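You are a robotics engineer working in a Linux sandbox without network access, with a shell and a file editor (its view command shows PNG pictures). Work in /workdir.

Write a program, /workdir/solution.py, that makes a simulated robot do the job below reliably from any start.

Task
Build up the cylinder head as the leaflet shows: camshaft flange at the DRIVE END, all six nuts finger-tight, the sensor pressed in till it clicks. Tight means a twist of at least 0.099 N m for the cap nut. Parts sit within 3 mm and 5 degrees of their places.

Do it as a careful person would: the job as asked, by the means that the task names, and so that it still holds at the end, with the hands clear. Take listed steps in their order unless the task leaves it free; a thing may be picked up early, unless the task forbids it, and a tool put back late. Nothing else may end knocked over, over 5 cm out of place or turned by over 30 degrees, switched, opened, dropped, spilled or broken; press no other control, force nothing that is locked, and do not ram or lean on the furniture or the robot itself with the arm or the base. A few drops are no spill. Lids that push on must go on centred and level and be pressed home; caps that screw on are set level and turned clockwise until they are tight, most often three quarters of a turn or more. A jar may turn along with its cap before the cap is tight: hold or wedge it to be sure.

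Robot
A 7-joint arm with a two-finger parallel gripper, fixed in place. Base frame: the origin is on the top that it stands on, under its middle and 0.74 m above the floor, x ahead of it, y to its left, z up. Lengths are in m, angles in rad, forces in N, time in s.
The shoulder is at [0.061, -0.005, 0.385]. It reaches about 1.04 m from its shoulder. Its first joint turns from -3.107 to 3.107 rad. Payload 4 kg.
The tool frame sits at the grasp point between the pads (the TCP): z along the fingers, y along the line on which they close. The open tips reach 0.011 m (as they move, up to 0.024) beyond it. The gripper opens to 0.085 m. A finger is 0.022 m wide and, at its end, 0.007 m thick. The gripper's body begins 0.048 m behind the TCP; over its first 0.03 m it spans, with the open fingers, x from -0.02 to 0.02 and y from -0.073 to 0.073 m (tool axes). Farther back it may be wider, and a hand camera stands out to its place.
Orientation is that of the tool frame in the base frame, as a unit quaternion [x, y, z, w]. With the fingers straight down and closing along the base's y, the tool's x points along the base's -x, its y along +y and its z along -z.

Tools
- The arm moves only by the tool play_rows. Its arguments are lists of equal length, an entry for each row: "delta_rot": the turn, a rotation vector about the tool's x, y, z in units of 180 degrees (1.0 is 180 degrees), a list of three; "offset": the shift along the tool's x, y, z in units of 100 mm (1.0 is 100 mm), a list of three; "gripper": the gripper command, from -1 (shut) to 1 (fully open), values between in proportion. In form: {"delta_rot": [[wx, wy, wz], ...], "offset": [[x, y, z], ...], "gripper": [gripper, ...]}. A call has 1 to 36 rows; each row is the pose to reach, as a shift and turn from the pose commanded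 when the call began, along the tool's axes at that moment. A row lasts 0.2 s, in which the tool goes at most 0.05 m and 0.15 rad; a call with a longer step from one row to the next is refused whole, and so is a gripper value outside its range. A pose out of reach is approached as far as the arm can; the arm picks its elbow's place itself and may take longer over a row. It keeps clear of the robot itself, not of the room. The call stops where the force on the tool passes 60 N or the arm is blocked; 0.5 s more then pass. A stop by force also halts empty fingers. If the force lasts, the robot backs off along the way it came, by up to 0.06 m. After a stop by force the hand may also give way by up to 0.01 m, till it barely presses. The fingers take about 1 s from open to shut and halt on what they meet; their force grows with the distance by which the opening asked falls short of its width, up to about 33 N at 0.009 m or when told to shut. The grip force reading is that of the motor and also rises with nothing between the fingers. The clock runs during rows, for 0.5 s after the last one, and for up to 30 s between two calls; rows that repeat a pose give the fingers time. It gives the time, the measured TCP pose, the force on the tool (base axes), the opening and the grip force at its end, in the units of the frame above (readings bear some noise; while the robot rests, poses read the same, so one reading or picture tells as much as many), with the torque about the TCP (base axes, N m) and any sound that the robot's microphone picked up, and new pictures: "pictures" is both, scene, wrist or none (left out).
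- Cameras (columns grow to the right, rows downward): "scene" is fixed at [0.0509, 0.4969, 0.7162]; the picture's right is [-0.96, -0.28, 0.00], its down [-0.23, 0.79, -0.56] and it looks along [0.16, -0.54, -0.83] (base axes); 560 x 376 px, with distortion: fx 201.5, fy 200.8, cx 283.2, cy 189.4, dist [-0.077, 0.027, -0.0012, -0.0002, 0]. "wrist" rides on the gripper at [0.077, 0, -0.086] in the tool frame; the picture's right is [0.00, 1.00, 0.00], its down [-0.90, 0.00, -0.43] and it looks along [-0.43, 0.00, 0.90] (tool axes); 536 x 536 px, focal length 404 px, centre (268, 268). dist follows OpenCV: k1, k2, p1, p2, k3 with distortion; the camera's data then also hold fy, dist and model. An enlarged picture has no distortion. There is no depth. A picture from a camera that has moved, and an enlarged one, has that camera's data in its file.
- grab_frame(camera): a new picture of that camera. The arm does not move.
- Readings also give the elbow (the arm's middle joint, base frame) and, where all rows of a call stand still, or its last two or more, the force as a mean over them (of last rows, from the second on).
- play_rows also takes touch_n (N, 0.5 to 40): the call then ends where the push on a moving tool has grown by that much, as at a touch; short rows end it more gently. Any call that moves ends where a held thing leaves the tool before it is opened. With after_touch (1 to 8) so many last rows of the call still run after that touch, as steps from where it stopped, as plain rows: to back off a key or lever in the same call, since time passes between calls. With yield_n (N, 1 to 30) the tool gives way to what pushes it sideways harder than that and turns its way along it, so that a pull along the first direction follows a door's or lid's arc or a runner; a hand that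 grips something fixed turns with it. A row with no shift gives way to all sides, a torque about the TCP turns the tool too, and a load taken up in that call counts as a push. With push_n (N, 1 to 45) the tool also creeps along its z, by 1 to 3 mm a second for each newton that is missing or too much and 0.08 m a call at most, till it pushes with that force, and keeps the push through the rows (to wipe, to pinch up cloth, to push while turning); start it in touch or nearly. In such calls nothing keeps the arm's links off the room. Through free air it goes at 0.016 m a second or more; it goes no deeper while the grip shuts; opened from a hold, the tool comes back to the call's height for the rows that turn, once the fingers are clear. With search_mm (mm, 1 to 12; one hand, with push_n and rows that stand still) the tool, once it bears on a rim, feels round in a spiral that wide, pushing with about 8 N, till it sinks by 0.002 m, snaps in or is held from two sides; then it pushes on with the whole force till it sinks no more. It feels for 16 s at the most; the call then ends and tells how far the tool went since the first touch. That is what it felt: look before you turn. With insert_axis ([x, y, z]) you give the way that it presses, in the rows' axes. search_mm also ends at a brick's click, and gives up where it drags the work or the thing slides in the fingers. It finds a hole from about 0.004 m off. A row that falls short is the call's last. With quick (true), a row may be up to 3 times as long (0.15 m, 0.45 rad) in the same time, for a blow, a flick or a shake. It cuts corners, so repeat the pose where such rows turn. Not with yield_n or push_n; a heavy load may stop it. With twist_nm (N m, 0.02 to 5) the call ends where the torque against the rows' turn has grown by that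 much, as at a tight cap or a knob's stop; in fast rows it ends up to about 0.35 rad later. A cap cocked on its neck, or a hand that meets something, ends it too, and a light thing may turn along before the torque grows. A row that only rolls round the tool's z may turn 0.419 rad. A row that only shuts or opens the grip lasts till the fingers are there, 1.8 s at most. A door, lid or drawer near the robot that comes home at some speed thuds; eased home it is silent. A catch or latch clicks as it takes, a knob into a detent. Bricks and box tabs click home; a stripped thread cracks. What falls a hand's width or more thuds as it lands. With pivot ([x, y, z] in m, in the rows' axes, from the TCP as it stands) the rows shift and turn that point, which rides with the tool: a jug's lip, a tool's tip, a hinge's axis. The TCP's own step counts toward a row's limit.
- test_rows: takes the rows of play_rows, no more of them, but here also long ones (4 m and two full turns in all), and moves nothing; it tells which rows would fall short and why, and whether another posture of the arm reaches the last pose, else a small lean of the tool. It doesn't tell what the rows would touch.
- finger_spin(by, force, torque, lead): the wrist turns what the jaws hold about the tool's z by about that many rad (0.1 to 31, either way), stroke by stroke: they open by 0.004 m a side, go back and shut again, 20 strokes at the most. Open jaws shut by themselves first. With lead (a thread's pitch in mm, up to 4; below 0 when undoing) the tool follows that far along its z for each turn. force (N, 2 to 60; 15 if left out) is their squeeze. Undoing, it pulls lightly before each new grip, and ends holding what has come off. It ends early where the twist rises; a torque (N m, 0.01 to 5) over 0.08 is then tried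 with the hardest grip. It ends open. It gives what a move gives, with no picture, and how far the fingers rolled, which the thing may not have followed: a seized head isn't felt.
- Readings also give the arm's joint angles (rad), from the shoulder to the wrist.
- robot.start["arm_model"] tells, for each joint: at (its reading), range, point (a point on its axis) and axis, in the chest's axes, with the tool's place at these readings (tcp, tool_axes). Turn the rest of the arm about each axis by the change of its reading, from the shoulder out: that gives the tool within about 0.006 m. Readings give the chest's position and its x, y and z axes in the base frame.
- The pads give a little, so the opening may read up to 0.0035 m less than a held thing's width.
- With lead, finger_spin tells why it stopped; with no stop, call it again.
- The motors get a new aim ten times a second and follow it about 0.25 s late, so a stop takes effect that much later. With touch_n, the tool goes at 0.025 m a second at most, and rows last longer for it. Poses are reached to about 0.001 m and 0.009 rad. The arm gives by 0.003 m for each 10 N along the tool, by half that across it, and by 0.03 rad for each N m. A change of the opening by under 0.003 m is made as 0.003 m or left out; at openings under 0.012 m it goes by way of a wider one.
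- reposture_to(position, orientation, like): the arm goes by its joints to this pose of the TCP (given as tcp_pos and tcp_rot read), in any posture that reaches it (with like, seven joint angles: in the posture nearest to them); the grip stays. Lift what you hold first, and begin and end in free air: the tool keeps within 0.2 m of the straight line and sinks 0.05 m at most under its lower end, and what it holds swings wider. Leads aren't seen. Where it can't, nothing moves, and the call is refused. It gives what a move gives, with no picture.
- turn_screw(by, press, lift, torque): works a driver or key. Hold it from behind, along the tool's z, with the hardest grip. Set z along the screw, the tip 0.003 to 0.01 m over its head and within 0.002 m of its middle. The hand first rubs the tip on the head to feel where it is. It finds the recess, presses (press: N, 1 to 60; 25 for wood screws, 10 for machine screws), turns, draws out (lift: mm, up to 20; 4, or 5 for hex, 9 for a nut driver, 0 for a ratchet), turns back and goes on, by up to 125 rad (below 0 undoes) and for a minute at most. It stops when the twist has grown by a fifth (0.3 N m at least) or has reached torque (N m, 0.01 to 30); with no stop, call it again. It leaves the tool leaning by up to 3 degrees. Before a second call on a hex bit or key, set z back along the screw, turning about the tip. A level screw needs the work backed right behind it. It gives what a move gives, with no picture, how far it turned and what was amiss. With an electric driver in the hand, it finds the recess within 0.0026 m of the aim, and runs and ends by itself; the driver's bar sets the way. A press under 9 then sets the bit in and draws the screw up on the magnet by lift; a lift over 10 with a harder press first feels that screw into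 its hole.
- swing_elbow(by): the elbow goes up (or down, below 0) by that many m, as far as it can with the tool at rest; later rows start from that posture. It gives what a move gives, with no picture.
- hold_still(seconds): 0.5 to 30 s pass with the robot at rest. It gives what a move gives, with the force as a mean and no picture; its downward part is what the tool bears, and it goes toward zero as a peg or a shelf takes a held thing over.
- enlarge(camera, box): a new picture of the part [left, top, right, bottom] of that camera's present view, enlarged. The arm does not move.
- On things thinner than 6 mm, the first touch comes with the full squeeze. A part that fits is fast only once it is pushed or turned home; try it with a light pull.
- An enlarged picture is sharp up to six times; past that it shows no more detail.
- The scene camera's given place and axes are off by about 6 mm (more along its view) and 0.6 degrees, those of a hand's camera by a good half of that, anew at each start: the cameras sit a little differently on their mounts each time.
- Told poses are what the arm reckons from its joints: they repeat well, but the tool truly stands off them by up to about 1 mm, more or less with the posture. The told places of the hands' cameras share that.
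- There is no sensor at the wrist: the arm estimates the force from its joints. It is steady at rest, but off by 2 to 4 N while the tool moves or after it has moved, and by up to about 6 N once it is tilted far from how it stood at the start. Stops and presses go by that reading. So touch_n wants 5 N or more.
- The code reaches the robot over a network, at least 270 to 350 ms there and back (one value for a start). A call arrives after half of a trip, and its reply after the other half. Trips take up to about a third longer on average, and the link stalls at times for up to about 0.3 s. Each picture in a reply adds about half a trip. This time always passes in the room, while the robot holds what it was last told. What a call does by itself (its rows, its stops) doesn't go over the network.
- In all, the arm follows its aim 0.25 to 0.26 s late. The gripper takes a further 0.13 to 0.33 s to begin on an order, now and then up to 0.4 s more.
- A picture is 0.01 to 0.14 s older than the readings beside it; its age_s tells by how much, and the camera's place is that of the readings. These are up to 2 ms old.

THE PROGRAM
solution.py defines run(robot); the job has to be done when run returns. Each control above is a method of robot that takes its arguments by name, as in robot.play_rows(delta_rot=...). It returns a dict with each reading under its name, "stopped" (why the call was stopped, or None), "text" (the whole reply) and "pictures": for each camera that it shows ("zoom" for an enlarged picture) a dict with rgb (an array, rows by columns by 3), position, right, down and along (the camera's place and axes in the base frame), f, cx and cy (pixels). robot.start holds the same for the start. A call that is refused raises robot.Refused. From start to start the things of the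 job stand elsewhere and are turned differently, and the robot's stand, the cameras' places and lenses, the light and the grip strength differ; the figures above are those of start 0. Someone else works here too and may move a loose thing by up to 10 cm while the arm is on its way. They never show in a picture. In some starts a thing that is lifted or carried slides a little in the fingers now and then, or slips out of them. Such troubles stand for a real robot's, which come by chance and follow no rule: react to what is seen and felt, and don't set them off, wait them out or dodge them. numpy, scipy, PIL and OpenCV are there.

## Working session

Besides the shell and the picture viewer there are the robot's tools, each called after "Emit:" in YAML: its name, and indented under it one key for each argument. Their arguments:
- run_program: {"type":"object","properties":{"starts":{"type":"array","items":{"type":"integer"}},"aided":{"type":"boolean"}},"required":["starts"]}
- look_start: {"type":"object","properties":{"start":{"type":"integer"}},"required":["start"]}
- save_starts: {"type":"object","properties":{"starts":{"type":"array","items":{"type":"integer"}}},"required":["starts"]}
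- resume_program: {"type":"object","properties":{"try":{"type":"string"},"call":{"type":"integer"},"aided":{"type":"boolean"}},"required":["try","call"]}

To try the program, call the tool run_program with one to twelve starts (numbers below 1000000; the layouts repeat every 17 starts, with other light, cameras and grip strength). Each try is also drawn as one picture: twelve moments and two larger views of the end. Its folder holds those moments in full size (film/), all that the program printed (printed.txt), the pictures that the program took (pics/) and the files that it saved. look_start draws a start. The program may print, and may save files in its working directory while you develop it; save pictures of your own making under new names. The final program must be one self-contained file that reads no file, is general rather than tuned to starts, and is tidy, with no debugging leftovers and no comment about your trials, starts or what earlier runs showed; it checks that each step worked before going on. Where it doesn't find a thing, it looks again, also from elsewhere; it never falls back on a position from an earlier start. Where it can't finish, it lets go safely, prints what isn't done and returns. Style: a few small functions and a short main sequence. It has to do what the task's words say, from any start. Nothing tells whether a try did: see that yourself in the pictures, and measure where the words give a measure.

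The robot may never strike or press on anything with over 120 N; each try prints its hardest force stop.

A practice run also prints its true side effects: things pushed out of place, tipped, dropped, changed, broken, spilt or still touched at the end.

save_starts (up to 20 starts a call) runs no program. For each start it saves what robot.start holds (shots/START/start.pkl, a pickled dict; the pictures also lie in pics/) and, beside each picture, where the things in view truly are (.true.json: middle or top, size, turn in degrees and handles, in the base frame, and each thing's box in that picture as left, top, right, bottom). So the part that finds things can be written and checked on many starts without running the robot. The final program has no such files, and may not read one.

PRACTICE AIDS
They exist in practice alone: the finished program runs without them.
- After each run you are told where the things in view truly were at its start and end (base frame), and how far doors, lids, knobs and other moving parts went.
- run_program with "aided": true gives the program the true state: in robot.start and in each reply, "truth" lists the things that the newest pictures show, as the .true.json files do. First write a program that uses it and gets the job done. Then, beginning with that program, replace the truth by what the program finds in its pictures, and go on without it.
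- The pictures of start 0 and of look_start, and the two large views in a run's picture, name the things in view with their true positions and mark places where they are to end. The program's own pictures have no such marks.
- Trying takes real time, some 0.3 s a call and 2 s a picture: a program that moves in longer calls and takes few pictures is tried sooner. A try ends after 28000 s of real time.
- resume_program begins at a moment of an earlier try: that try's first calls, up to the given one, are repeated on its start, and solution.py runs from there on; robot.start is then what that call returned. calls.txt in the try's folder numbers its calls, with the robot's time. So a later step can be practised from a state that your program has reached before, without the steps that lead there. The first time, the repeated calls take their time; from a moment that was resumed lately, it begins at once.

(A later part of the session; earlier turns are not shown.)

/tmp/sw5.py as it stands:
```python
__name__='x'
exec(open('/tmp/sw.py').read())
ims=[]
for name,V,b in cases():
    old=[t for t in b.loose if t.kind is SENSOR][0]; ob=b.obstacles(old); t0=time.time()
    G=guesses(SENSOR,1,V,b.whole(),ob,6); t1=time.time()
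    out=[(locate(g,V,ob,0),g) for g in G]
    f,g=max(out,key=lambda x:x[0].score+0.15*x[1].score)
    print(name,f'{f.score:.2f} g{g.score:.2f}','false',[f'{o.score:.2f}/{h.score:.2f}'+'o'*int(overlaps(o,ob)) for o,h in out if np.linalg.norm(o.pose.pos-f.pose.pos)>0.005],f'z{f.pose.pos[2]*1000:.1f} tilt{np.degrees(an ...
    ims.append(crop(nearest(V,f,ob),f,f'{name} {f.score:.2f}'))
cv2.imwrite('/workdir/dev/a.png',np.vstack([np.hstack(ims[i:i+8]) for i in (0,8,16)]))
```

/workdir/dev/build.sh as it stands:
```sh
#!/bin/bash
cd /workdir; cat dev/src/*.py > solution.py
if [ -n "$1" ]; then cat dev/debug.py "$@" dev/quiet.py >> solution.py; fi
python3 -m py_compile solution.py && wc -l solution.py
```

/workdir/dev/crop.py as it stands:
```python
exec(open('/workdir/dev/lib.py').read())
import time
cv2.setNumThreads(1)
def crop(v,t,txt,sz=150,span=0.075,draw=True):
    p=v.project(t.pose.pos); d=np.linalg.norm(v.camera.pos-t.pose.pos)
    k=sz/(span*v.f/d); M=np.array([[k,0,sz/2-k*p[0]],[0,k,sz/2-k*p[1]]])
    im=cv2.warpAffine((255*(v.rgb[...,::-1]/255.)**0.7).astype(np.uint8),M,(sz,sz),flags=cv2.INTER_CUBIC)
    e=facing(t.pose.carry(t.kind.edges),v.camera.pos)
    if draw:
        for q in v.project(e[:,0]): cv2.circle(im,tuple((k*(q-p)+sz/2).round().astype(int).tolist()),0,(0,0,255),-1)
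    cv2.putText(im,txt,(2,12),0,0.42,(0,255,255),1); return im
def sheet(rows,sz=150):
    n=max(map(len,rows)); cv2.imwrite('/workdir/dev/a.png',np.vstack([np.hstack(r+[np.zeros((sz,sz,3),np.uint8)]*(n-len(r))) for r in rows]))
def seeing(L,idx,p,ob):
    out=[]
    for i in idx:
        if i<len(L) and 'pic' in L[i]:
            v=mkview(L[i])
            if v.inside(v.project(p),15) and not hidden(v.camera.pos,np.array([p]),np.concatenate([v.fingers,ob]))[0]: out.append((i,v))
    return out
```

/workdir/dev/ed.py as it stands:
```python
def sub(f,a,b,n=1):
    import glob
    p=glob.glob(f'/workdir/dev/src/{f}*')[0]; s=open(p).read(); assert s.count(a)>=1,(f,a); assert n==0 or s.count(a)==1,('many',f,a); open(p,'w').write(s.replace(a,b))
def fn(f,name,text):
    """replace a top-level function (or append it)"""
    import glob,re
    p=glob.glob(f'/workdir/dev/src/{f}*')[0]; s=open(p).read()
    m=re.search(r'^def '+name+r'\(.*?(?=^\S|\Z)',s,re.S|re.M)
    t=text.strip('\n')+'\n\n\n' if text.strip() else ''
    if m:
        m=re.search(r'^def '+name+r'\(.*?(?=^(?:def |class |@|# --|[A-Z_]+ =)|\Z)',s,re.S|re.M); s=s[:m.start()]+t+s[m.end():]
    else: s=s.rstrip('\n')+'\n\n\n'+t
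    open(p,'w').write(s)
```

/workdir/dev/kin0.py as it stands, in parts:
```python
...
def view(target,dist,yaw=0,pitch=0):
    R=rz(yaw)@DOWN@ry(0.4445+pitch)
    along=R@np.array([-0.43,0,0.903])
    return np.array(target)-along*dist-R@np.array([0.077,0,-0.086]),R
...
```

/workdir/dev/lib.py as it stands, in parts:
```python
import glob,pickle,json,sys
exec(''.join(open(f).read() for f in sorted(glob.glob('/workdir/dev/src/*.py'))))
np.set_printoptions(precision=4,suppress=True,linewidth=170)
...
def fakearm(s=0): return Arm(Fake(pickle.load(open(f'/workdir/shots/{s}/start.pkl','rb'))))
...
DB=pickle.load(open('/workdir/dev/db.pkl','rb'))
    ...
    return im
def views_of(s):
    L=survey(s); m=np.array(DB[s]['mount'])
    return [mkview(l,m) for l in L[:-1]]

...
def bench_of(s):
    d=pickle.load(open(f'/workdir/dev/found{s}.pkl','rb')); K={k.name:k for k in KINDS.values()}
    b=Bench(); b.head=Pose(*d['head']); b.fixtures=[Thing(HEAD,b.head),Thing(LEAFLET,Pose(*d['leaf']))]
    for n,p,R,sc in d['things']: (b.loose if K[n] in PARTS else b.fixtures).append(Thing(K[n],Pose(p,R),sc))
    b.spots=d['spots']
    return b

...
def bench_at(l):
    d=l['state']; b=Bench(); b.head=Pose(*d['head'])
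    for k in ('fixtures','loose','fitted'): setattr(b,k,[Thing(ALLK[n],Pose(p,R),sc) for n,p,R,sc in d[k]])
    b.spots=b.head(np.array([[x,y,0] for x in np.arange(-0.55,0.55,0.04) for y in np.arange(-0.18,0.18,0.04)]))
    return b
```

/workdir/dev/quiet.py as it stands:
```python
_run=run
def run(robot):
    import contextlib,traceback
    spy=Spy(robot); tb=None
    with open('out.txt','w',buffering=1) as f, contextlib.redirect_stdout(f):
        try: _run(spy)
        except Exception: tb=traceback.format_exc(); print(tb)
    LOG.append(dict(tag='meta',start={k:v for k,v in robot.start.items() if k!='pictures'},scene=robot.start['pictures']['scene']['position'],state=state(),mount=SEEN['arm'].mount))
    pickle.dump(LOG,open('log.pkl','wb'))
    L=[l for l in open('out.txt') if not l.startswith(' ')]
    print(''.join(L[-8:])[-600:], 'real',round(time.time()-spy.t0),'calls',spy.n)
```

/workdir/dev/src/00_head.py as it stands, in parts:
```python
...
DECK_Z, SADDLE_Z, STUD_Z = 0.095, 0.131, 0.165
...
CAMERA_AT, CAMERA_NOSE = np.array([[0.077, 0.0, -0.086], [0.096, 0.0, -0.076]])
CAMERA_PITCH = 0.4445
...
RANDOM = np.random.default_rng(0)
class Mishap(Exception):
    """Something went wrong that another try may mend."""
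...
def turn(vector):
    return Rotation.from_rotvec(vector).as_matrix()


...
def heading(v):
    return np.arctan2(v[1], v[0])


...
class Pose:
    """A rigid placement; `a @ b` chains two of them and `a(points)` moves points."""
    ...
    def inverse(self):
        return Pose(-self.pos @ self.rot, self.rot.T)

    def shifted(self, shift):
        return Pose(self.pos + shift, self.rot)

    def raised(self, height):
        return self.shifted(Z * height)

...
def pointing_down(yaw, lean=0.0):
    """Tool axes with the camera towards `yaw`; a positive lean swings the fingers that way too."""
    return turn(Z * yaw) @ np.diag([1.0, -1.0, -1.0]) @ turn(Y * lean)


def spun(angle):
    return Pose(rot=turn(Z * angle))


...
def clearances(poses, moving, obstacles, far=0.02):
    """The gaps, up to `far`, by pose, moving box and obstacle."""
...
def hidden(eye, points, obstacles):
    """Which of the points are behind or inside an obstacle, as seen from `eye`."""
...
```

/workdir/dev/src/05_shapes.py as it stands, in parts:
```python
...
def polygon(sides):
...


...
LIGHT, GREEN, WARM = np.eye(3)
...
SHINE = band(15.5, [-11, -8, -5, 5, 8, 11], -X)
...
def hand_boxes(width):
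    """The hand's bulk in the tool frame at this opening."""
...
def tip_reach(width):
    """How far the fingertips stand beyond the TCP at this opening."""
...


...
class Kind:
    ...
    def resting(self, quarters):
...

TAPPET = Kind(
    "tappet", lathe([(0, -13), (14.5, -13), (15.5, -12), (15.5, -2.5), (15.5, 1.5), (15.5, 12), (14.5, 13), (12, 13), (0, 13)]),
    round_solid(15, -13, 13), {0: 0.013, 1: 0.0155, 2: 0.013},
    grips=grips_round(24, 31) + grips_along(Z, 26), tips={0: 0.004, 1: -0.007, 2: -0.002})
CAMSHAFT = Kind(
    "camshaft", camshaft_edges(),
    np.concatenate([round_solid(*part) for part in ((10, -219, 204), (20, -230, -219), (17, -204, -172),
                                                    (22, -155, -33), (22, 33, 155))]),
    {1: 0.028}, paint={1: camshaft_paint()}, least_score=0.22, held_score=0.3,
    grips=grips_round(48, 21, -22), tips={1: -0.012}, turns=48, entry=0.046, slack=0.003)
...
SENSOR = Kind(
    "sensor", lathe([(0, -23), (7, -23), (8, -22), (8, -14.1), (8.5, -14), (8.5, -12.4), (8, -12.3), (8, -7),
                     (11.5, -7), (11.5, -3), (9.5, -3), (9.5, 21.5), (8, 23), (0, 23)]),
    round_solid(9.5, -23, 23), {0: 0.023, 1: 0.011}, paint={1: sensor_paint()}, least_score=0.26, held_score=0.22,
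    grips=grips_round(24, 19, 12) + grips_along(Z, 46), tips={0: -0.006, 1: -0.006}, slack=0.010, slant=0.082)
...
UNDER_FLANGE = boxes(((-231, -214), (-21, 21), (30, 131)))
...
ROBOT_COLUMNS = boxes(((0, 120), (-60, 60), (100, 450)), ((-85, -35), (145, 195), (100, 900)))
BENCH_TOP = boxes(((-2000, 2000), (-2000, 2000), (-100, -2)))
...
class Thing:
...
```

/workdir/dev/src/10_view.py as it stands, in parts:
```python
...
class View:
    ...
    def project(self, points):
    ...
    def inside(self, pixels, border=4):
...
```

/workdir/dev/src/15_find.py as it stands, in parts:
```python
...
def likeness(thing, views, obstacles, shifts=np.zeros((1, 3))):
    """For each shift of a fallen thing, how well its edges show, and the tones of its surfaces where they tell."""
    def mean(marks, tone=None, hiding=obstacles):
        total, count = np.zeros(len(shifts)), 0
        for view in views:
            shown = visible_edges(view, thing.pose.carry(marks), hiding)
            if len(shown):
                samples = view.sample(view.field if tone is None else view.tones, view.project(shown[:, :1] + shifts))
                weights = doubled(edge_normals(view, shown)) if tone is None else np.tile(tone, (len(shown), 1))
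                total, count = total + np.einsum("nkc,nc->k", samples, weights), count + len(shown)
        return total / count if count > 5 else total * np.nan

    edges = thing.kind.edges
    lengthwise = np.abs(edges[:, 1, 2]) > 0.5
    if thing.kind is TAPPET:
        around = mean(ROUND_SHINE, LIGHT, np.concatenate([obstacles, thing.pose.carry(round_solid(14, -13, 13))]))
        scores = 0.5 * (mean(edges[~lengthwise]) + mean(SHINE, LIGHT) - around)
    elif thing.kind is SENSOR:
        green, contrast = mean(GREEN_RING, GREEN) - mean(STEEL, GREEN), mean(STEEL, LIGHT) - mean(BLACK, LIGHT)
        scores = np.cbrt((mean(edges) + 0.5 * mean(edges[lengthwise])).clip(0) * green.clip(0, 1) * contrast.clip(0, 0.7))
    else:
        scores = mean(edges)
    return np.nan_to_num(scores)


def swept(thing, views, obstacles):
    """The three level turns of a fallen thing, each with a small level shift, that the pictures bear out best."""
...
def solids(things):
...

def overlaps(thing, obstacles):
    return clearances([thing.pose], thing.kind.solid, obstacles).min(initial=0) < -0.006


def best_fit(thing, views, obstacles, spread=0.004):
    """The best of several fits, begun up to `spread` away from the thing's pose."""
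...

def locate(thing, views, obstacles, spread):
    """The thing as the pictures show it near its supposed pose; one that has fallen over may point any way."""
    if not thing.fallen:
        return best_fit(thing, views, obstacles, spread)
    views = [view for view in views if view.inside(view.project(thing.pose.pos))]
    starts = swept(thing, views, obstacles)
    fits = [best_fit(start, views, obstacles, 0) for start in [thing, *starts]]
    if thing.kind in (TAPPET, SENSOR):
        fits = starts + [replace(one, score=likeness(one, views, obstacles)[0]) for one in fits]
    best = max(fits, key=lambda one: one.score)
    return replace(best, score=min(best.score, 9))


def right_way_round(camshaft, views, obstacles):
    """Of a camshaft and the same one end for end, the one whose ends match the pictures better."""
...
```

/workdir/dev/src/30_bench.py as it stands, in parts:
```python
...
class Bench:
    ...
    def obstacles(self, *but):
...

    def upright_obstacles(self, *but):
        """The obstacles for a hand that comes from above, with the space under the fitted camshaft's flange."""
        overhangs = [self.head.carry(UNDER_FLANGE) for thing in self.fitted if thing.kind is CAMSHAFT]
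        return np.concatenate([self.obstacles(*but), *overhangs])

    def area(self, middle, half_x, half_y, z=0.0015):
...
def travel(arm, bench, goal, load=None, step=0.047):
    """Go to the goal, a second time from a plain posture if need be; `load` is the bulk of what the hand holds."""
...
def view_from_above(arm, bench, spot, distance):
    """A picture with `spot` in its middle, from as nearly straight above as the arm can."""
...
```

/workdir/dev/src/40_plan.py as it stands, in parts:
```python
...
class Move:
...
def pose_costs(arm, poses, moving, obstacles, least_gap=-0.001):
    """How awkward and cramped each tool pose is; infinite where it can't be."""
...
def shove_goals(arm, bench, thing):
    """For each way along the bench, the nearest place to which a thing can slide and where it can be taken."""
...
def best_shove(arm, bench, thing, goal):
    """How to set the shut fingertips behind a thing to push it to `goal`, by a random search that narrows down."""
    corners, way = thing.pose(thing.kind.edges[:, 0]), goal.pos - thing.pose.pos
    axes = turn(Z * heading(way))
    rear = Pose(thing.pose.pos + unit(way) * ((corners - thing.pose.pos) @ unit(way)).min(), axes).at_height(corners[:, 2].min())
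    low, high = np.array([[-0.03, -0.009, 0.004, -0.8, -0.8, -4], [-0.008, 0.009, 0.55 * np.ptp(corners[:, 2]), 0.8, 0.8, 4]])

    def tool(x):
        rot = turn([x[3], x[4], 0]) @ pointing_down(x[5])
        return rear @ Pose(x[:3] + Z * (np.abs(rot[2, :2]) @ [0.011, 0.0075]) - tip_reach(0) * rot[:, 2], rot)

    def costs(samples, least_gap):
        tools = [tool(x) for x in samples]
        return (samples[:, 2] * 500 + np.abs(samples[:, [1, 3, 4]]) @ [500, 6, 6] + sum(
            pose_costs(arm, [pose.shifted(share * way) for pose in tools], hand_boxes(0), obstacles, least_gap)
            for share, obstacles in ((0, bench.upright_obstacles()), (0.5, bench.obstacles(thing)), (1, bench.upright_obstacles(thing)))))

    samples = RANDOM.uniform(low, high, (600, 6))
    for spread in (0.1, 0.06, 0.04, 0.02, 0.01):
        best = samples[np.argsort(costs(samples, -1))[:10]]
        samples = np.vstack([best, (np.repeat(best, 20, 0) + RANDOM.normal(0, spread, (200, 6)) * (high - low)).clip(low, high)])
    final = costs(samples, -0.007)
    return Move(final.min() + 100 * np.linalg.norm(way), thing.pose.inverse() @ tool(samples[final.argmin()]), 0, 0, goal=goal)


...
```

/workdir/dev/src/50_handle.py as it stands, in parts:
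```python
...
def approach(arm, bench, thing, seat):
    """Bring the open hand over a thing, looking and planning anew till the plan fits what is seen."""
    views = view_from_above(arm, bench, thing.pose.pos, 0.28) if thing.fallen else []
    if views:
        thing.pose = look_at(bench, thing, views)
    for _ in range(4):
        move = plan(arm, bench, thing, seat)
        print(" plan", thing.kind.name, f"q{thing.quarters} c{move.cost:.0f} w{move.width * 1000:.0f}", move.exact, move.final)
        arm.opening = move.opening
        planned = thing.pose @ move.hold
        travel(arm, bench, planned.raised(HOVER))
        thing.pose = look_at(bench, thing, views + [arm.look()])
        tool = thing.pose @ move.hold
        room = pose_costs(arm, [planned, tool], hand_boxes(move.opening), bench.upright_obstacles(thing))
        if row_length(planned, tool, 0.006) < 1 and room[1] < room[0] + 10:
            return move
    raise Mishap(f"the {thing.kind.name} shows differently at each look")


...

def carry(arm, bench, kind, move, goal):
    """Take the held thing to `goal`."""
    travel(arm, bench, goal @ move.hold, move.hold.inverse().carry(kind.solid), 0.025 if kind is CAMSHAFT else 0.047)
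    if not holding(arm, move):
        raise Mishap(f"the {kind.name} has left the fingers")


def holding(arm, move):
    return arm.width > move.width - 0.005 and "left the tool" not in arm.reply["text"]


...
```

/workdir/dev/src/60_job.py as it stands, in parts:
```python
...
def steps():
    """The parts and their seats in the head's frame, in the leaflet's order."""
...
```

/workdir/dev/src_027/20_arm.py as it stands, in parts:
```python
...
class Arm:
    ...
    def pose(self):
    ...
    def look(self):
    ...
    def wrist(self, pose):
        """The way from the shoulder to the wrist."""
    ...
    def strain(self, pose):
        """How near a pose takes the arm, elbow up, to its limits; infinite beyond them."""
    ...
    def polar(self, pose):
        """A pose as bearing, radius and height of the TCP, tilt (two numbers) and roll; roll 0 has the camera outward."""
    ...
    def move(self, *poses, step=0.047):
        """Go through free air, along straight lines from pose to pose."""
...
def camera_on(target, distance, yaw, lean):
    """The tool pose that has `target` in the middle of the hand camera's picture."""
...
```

```bash
cd /workdir && export OMP_NUM_THREADS=1 OPENBLAS_NUM_THREADS=1 && cat > /tmp/e.py <<'E'
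exec(open('/workdir/dev/ed.py').read())
sub('15','scores = 0.5 * (mean(edges[~lengthwise]) + mean(SHINE, LIGHT) - around)','scores = 0.3 + 0.11 * (mean(edges[~lengthwise]) + mean(SHINE, LIGHT) - around)')
fn('15','locate','''
def locate(thing, views, obstacles, spread):
    """The thing as the pictures show it near its supposed pose; one that has fallen over may point any way."""
    if not thing.fallen:
        return best_fit(thing, views, obstacles, spread)
    views = [view for view in views if view.inside(view.project(thing.pose.pos))]
    starts = swept(thing, views, obstacles)
    fits = [best_fit(start, views, obstacles, 0) for start in [thing, *starts]]
    if thing.kind in (TAPPET, SENSOR):
        fits = starts + [replace(one, score=likeness(one, views, obstacles)[0]) for one in fits]
    if thing.kind is TAPPET:
        fits.append(best_fit(Thing(TAPPET, Pose(starts[0].pose.pos - 0.0025 * Z)), views, obstacles))
    return max(fits, key=lambda one: one.score)
''')
fn('15','overlaps','''
def overlaps(thing, obstacles):
    return clearances([thing.pose], thing.kind.solid, obstacles).min(initial=0) < (-0.01 if thing.kind is SENSOR else -0.006)
''')
fn('30','view_from_above','''
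def views_of(arm, bench, spot, distance, count=1):
    """Pictures with `spot` in their middle: from as nearly straight above as shows it, then from other sides."""
    bearing, roll_now = heading(spot - arm.shoulder), arm.polar(arm.aim)[5]
    rolls, leans = np.array(list(itertools.product(np.arange(-2.8, 2.81, 0.4), (CAMERA_PITCH, 0.22, 0, -0.2)))).T
    poses = [camera_on(spot, distance, bearing + roll, lean) for roll, lean in zip(rolls, leans)]
    eyes, patch = np.array([pose(CAMERA_AT) for pose in poses]), spot + np.pad(0.012 * polygon(6), ((0, 0), (0, 1))) + 0.005 * Z
    costs = pose_costs(arm, poses, hand_boxes(0.085), bench.obstacles()) + 4 * (CAMERA_PITCH - leans) + 0.5 * np.abs(rolls - roll_now)
    costs += [12 * hidden(eye, patch, solids(bench.fixtures + bench.fitted)).mean() for eye in eyes]
    arm.opening, views = 0.085, []
    while len(views) < count and np.isfinite(costs.min()):
        best = costs.argmin()
        travel(arm, bench, poses[best])
        views.append(arm.look())
        costs += 8 * (1 - np.linalg.norm(eyes - eyes[best], axis=1) / (0.6 * distance)).clip(0)
    return views
''')
import glob,re
for p in glob.glob('/workdir/dev/src/*.py'):
    s=open(p).read(); s=s.replace('view_from_above(','view_spot(').replace('def views_of(','def view_spot('); open(p,'w').write(s)
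sub('50','view_spot(arm, bench, thing.pose.pos, 0.28) if','view_spot(arm, bench, thing.pose.pos, 0.28, 3) if')
sub('30','''    def upright_obstacles(self, *but):
        """The obstacles for a hand that comes from above, with the space under the fitted camshaft's flange."""
        overhangs = [self.head.carry(UNDER_FLANGE) for thing in self.fitted if thing.kind is CAMSHAFT]
        return np.concatenate([self.obstacles(*but), *overhangs])
''','''    def overhang(self):
        """The space under the camshaft's flange, once that is fitted."""
        return self.head.carry(UNDER_FLANGE[:sum(thing.kind is CAMSHAFT for thing in self.fitted)])

    def upright_obstacles(self, *but):
        """The obstacles for a hand that comes from above."""
        return np.concatenate([self.obstacles(*but), self.overhang()])
''')
fn('50','carry','''
def carry(arm, bench, kind, move, goal):
    """Take the held thing to `goal`, first out from under the camshaft's flange if it lies there."""
    load, lifted = move.hold.inverse().carry(kind.solid), arm.aim.raised(0.03)
    if kind is not CAMSHAFT and arm.aim.pos[2] < DECK_Z and clearances([lifted], load, bench.overhang()).min(initial=1) < 0.004:
        arm.move(lifted, lifted.shifted(-0.025 * bench.head.rot[:, 0]))
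    travel(arm, bench, goal @ move.hold, load, 0.025 if kind is CAMSHAFT else 0.047)
    if not holding(arm, move):
        raise Mishap(f"the {kind.name} has left the fingers")
''')
E
python3 /tmp/e.py && grep -n "view_spot" dev/src/*.py | cut -c1-160 && sed -i 's/^CAP_=9//' /tmp/lt.py && python3 /tmp/lt.py
```

```text
dev/src/30_bench.py:85:def view_spot(arm, bench, spot, distance, count=1):
dev/src/30_bench.py:129:        views += view_spot(arm, bench, bench.head([x, y, 0]), 0.42)
dev/src/30_bench.py:168:    views = [view for spot in spots for view in view_spot(arm, bench, spot, distance)]
dev/src/50_handle.py:23:    views = view_spot(arm, bench, thing.pose.pos, 0.28, 3) if thing.fallen else []
dev/src/55_finish.py:5:    views = [view for x in (-0.17, 0.17) for view in view_spot(arm, bench, seat([0, 0, x]), 0.32)]
dev/src/60_job.py:73:                view_spot(arm, bench, seat.pos, 0.25)
26 3 [(1, np.float64(0.44), [-1, -1, 1])] 2s
28 3 [(1, np.float64(0.47), [-1, 1, 0])] 4s
31 8 [(1, np.float64(0.5), [0, 0, 0])] 4s
20 8 [(1, np.float64(0.48), [0, 1, -2]), (1, np.float64(0.44), [-72, -253, -4])] 4s
20 8 [(1, np.float64(0.48), [73, 255, 1]), (1, np.float64(0.44), [1, 1, -1])] 4s
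20 3 [(1, np.float64(0.5), [0, 0, -3])] 3s
26 [(np.float64(0.64), np.float64(0.64))]
23 [(np.float64(0.48), np.float64(0.0)), (np.float64(0.56), np.float64(0.56)), (np.float64(0.63), np.float64(0.63))]
21 [(np.float64(0.58), np.float64(0.58)), (np.float64(0.55), np.float64(0.55)), (np.float64(0.46), np.float64(0.47)), (np.float64(0.57), np.float64(0.58)), (np.float64(0.62), np.float64(0.62)), (np.float64(0.59), np.float64(0.6))]
```

```bash
cd /workdir && export OMP_NUM_THREADS=1 OPENBLAS_NUM_THREADS=1 && timeout 560 python3 /tmp/sw5.py
```

```text
0 0.60 g1.69 false ['0.10/0.87o', '0.16/0.78o'] z10.7 tilt95 3+10s
1 0.65 g1.79 false ['0.00/0.88o', '0.15/0.87o', '0.00/0.82o', '0.14/0.81o'] z13.0 tilt100 3+11s
2 0.39 g1.28 false ['0.28/0.90o', '0.26/0.81o', '0.11/0.80o', '0.13/0.78o'] z11.9 tilt95 3+10s
3 0.59 g1.25 false ['0.13/0.84o', '0.15/0.82o', '0.07/0.79o'] z13.5 tilt95 3+8s
4 0.61 g1.48 false ['0.14/0.76o', '0.12/0.75o'] z10.9 tilt95 3+11s
5 0.61 g1.45 false ['0.09/0.84o', '0.21/0.81o', '0.12/0.78o'] z10.8 tilt95 3+14s
6 0.66 g1.40 false ['0.17/0.78o', '0.16/0.77o', '0.13/0.74o', '0.14/0.74o'] z10.1 tilt95 3+10s
7 0.52 g1.50 false ['0.02/0.77o', '0.13/0.72o', '0.18/0.72o'] z12.5 tilt95 3+11s
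8 0.65 g1.22 false ['0.00/0.76o'] z10.0 tilt95 3+10s
9 0.57 g1.60 false ['0.10/0.79o', '0.00/0.78o', '0.29/0.75o', '0.27/0.75o'] z11.8 tilt95 3+8s
10 0.55 g1.32 false ['0.13/1.05', '0.12/1.04'] z13.9 tilt95 3+11s
11 0.59 g1.73 false ['0.15/0.79o', '0.00/0.77o', '0.21/0.75o'] z14.4 tilt95 3+9s
12 0.48 g1.31 false ['0.00/0.72o', '0.00/0.71o', '0.11/0.70', '0.11/0.69o'] z10.8 tilt95 3+10s
14 0.49 g1.24 false ['0.15/0.77o', '0.27/0.74o'] z13.1 tilt95 3+8s
15 0.60 g1.56 false ['0.00/0.79o', '0.10/0.74o'] z10.7 tilt95 3+9s
16 0.49 g1.35 false ['0.24/0.78o', '0.24/0.74o', '0.19/0.71o'] z10.8 tilt95 3+11s
27_0 0.63 g1.54 false ['0.15/0.79o', '0.13/0.73o'] z10.2 tilt95 3+12s
27_1 0.64 g1.66 false ['0.00/0.82o', '0.16/0.80o', '0.15/0.80o', '0.23/0.76o'] z13.1 tilt102 3+13s
27_2 0.29 g1.06 false ['0.28/0.91o', '0.22/0.83o', '0.27/0.77o', '0.11/0.76o', '0.20/0.74o'] z12.5 tilt95 3+10s
27_3 0.60 g1.30 false ['0.13/0.73o', '0.12/0.69o', '0.12/0.69o'] z13.4 tilt95 3+8s
27_5 0.61 g1.43 false ['0.12/0.73o', '0.10/0.71o', '0.19/0.70'] z10.7 tilt95 3+14s
27_7 0.51 g1.45 false ['0.10/0.79o', '0.13/0.75o', '0.10/0.71o'] z11.0 tilt95 3+12s
27_12 0.49 g1.22 false ['0.09/0.69o', '0.10/0.69o', '0.04/0.68o', '0.10/0.67o'] z12.5 tilt95 3+10s
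27_16 0.51 g1.32 false ['0.27/0.77o', '0.26/0.74o', '0.16/0.70o'] z11.1 tilt95 3+13s
```

```bash
cd /workdir && export OMP_NUM_THREADS=1 OPENBLAS_NUM_THREADS=1 && cat dev/tp.py && python3 - <<'E'
exec(open('/workdir/dev/crop.py').read())
L=load(27,2); n=[i for i,l in enumerate(L) if 'look_at' in l['tag']][0]
b=bench_at(L[n]); s=[t for t in b.loose if t.kind is SENSOR][0]
print(b.head.pos,np.degrees(heading(b.head.rot[:,0])),s.pose.pos,s.pose.rot[:,2],b.head.inverse()(s.pose.pos))
print([(t['name'],t['centre'],t['yaw'],t['tilt']) for t in DB[2]['T'] if 'sensor' in t['name']])
print([(t.kind.name,t.pose.pos.round(3)) for t in b.fixtures])
S=seeing(L,range(n),s.pose.pos,b.obstacles(s))
print([i for i,v in S])
sheet([[crop(v,s,str(i),300,0.3,False) for i,v in S[:4]]],300)
E
```

```text
exec(open('/workdir/dev/lib.py').read())
import time
cv2.setNumThreads(1)
def tilt(p): return round(np.degrees(angle_between(p.rot[:,2],-Z)))
for s in map(int,sys.argv[1:]):
    b=bench_of(s); arm=fakearm(s); t0=time.time(); o=f'{s}:'
    for kind,seat in steps():
        seat=b.head@seat
        if not any(t.kind is kind for t in b.loose): o+=' MISSING'; continue
        th=next_part(arm,b,kind); o+=' '+kind.name[:3]
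        try:
            for i in range(5):
                m=plan(arm,b,th,seat.raised(0.008) if kind is NUT else seat)
                gap=clearances([th.pose@m.hold],hand_boxes(m.opening),b.obstacles(th)).min()
                o+=f"({tilt(th.pose@m.hold)}>{tilt(m.goal@m.hold)} c{m.cost:.0f}"+(f" g{gap*1000:.0f}" if gap<0.006 else '')+(f" w{m.width*1000:.0f}" if kind in (CAP,SENSOR) else '')+(f" shove {(b.head.rot.T@(m.goal.pos-th.pose.pos)*1000).round()}" if m.width==0 else '')+")"
                if m.final: break
                th.pose=m.goal
        except Mishap as e: o+=f' !!{e}'
        b.loose.remove(th); b.fitted.append(Thing(kind,seat))
    print(o,f'{time.time()-t0:.0f}s',flush=True)
[ 0.2751  0.2104 -0.    ] 90.07087320309667 [0.1925 0.1558 0.0089] [-0.0155 -0.9999  0.    ] [-0.0545  0.0827  0.009 ]
[]
[('cylinder head', array([ 0.275,  0.21 , -0.   ])), ('leaflet', array([0.092, 0.456, 0.002])), ('sensor stand', array([ 0.293, -0.076,  0.012])), ('camshaft rest', array([0.409, 0.193, 0.   ]))]
[3, 7, 14]
```

View /workdir/dev/a.png

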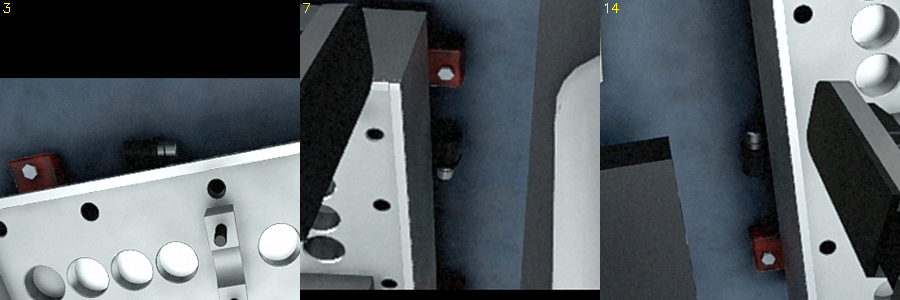

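Emit:
look_start:
  start: 2

```text
clock: 0.0
tcp_pos: [0.1887, 0.4576, 0.3831]
tcp_rot: [-0.001, 1.0, 0.0, 0.0]
wrist_force: [0.0, 0.0, 0.0]
wrist_torque: [0.0, 0.0, 0.0]
width: 0.0851
grip_force: 0.1
joint angles: [1.312, 0.417, 0.03, 1.401, -0.012, 1.323, 1.859]
elbow: [0.1091, 0.163, 0.77]
chest position: [-0.0002, -0.0, 0.3848]
chest axes: [[1.0, 0.0004, 0.0], [-0.0004, 1.0, 0.0], [0.0, 0.0, 1.0]]
pictures: runs/029_start2/pics/000_scene.png, runs/029_start2/pics/000_wrist.png
```

View /workdir/runs/029_start2/pics/000_scene.png

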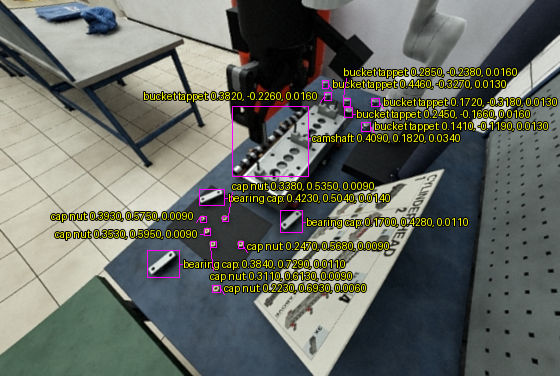

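```bash
cd /workdir && export OMP_NUM_THREADS=1 OPENBLAS_NUM_THREADS=1 && cat > /tmp/l2.py <<'E'
exec(open('/workdir/dev/crop.py').read())
b=bench_of(2); arm=fakearm(2)
s=[t for t in b.loose if t.kind is SENSOR][0]
b.loose=[s]; b.fitted=[Thing(k,b.head@p) for k,p in list(steps())[:-1]]
s.pose=Pose([0.1935,0.1558,0.0])@spun(-np.pi/2)@SENSOR.resting(1)
print(b.head.inverse()(s.pose.pos))
t0=time.time()
G=list(shove_goals(arm,b,s)); print([(b.head.inverse()(g.pos)*1000).round() for g in G],time.time()-t0)
for g in G:
    m=best_shove(arm,b,s,g); tool=s.pose@m.hold
    print(m.cost,tool.pos,tool.rot.round(2),arm.strain(tool))
    ob=np.concatenate([b.upright_obstacles(),ROBOT_COLUMNS,BENCH_TOP]); c=clearances([tool],hand_boxes(0),ob)[0]
    for i,j in np.argwhere(c<0.001): print(i,j,round(c[i,j]*1000,1),ob[j,0].round(3))
E
python3 /tmp/l2.py; grep -n "sensor" runs/027_start2/out.txt | head
```

```text
[-0.0546  0.0817  0.0111]
[array([75., 82., 11.])] 2.421239137649536
107.0342397623138 [0.183  0.1206 0.0388] [[-0.99 -0.05  0.1 ]
 [-0.09  0.92 -0.37]
 [-0.08 -0.38 -0.92]] 4.098655934954708
12 1 0.7 [0.21  0.21  0.098]
13 1 -0.1 [0.21  0.21  0.098]
16 76 -6.7 [0.   0.04 0.05]
822:there is no room to take the sensor; trying again
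```

```bash
cd /workdir && export OMP_NUM_THREADS=1 OPENBLAS_NUM_THREADS=1 && cat > /tmp/l2b.py <<'E'
exec(open('/workdir/dev/crop.py').read())
from scipy.optimize import differential_evolution
b=bench_of(2); arm=fakearm(2)
s=[t for t in b.loose if t.kind is SENSOR][0]
b.loose=[s]; b.fitted=[Thing(k,b.head@p) for k,p in list(steps())[:-1]]
s.pose=Pose([0.1935,0.1558,0.0])@spun(-np.pi/2)@SENSOR.resting(1)
ob=np.concatenate([b.upright_obstacles(s),ROBOT_COLUMNS])
def tool(x):
    rot=turn([x[3],x[4],0])@pointing_down(x[5])
    return Pose(np.array([0.1935+x[0],0.1328-x[1],x[2]])+Z*(np.abs(rot[2,:2])@[0.011,0.0075])-tip_reach(0)*rot[:,2],rot)
def f(x):
    t=tool(x); span=np.linalg.norm(arm.wrist(t))
    return -clearances([t],hand_boxes(0),ob).min()+5*max(0,0.252-span)+5*max(0,-clearances([t],hand_boxes(0),s.solid).min())
for zmax,amax in ((0.012,0.009),(0.016,0.009),(0.012,0.013),(0.016,0.013)):
    r=differential_evolution(f,[(-amax,amax),(0.008,0.03),(0.004,zmax),(-.8,.8),(-.8,.8),(-3.2,3.2)],maxiter=60,popsize=15,seed=1,polish=False)
    print(zmax,amax,round(-r.fun*1000,1),r.x.round(3),arm.strain(tool(r.x)),flush=True)
# endwise grip
def tool2(x):
    rot=turn([x[3],x[4],0])@pointing_down(x[5])
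    return Pose(np.array([0.1935+x[0],0.1558+x[1],x[2]])-tip_reach(0.05)*rot[:,2],rot)
def g(x):
    t=tool2(x); span=np.linalg.norm(arm.wrist(t))
    return -clearances([t],hand_boxes(0.056),np.concatenate([ob,BENCH_TOP])).min()+5*max(0,0.252-span)
for y0 in (0,np.pi):
    r=differential_evolution(g,[(-.009,.009),(-.002,.002),(0.004,0.013),(-.5,.5),(-.8,.8),(y0-.3,y0+.3)],maxiter=60,popsize=15,seed=1,polish=False)
    print('end',round(-r.fun*1000,1),r.x.round(3),arm.strain(tool2(r.x)),flush=True)
E
python3 /tmp/l2b.py
```

```text
0.012 0.009 -7.9 [-0.001  0.017  0.012 -0.391 -0.267 -0.054] 5.740041801345125
0.016 0.009 3.2 [-0.008  0.009  0.016 -0.297 -0.044  3.156] 4.09205594460405
0.012 0.013 -0.1 [-0.012  0.018  0.012 -0.329 -0.05  -3.065] 4.250397420633153
0.016 0.013 3.2 [-0.013  0.009  0.016 -0.301 -0.039 -3.169] 4.065855198657515
end -8.0 [ 0.    -0.002  0.012 -0.264 -0.267 -0.054] 5.727317432962428
end 0.7 [-0.007  0.002  0.013 -0.173 -0.008  3.141] 3.497141459896295
```

```bash
cd /workdir && export OMP_NUM_THREADS=1 OPENBLAS_NUM_THREADS=1 && python3 - <<'E'
exec(open('/workdir/dev/ed.py').read())
sub('40','''    low, high = np.array([[-0.03, -0.009, 0.004, -0.8, -0.8, -4], [-0.008, 0.009, 0.55 * np.ptp(corners[:, 2]), 0.8, 0.8, 4]])''',
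'''    low = np.array([-0.03, -0.012, 0.004, -0.8, -0.8, -4])
    high = np.array([-0.008, 0.012, 0.65 * np.ptp(corners[:, 2]), 0.8, 0.8, 4])''')
sub('40','final = costs(samples, -0.007)','final = costs(samples, -0.002)')
E
cat >> /tmp/l2.py <<'E'
for i in range(6):
    t0=time.time(); m=best_shove(arm,b,s,G[0]); tool=s.pose@m.hold
    print(round(m.cost),tool([0,0,0.0245]),tool.rot[:,2],round(clearances([tool],hand_boxes(0),ob).min()*1000,1),round(time.time()-t0))
E
python3 /tmp/l2.py
```

```text
[-0.0546  0.0817  0.0111]
[array([75., 82., 11.])] 2.5124685764312744
73.65314943084995 [0.1808 0.1253 0.0399] [[-1.    0.01  0.03]
 [-0.    0.95 -0.32]
 [-0.03 -0.32 -0.95]] 3.764970467802187
12 1 -0.6 [0.21  0.21  0.098]
110 [0.1877 0.1168 0.0168] [ 0.0744 -0.3415 -0.9369] -2.0 1
85 [0.1815 0.1237 0.0181] [ 0.0997 -0.3629 -0.9265] -1.4 1Traceback (most recent call last):
  File "/tmp/l2.py", line 16, in <module>
    print(round(m.cost),tool([0,0,0.0245]),tool.rot[:,2],round(clearances([tool],hand_boxes(0),ob).min()*1000,1),round(time.time()-t0))
          ~~~~~^^^^^^^^
OverflowError: cannot convert float infinity to integer
```

```bash
cd /workdir && export OMP_NUM_THREADS=1 OPENBLAS_NUM_THREADS=1 && python3 - <<'E'
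exec(open('/workdir/dev/ed.py').read())
sub('40','''    samples = RANDOM.uniform(low, high, (600, 6))
    for spread in (0.1, 0.06, 0.04, 0.02, 0.01):
        best = samples[np.argsort(costs(samples, -1))[:10]]
        samples = np.vstack([best, (np.repeat(best, 20, 0) + RANDOM.normal(0, spread, (200, 6)) * (high - low)).clip(low, high)])
''','''    samples = RANDOM.uniform(low, high, (1500, 6))
    for _ in range(20):
        best = samples[np.argsort(costs(samples, -1))[:30]]
        a, b, c = best[RANDOM.integers(30, size=(3, 150))]
        samples = np.vstack([best, (a + 0.7 * (b - c)).clip(low, high)])
''')
E
sed -i 's/round(m.cost)/np.round(m.cost)/' /tmp/l2.py; python3 /tmp/l2.py
```

```text
[-0.0546  0.0817  0.0111]
[array([75., 82., 11.])] 2.3759303092956543
62.17236549661782 [0.1799 0.1271 0.0409] [[-1.   -0.07  0.07]
 [-0.09  0.93 -0.34]
 [-0.04 -0.35 -0.94]] 3.8322165631070977
16 76 0.2 [0.   0.04 0.05]
62.0 [0.1816 0.1196 0.0177] [ 0.0765 -0.3333 -0.9397] -0.0 4
67.0 [0.183  0.1203 0.0178] [ 0.0482 -0.3213 -0.9458] 0.8 4
60.0 [0.1816 0.1203 0.018 ] [ 0.08   -0.3325 -0.9397] -0.2 4
92.0 [0.1815 0.1022 0.0173] [ 0.0775 -0.3916 -0.9169] -1.9 4
74.0 [0.1828 0.1226 0.0171] [ 0.0589 -0.3158 -0.947 ] -0.7 4
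82.0 [0.182  0.1022 0.0178] [ 0.0552 -0.3813 -0.9228] -0.3 4
```

```bash
cd /workdir && dev/build.sh dev/none.py && python3 -m pyflakes solution.py 2>&1 | head
```

```text
1733 solution.py
python3.13: No module named pyflakes
```

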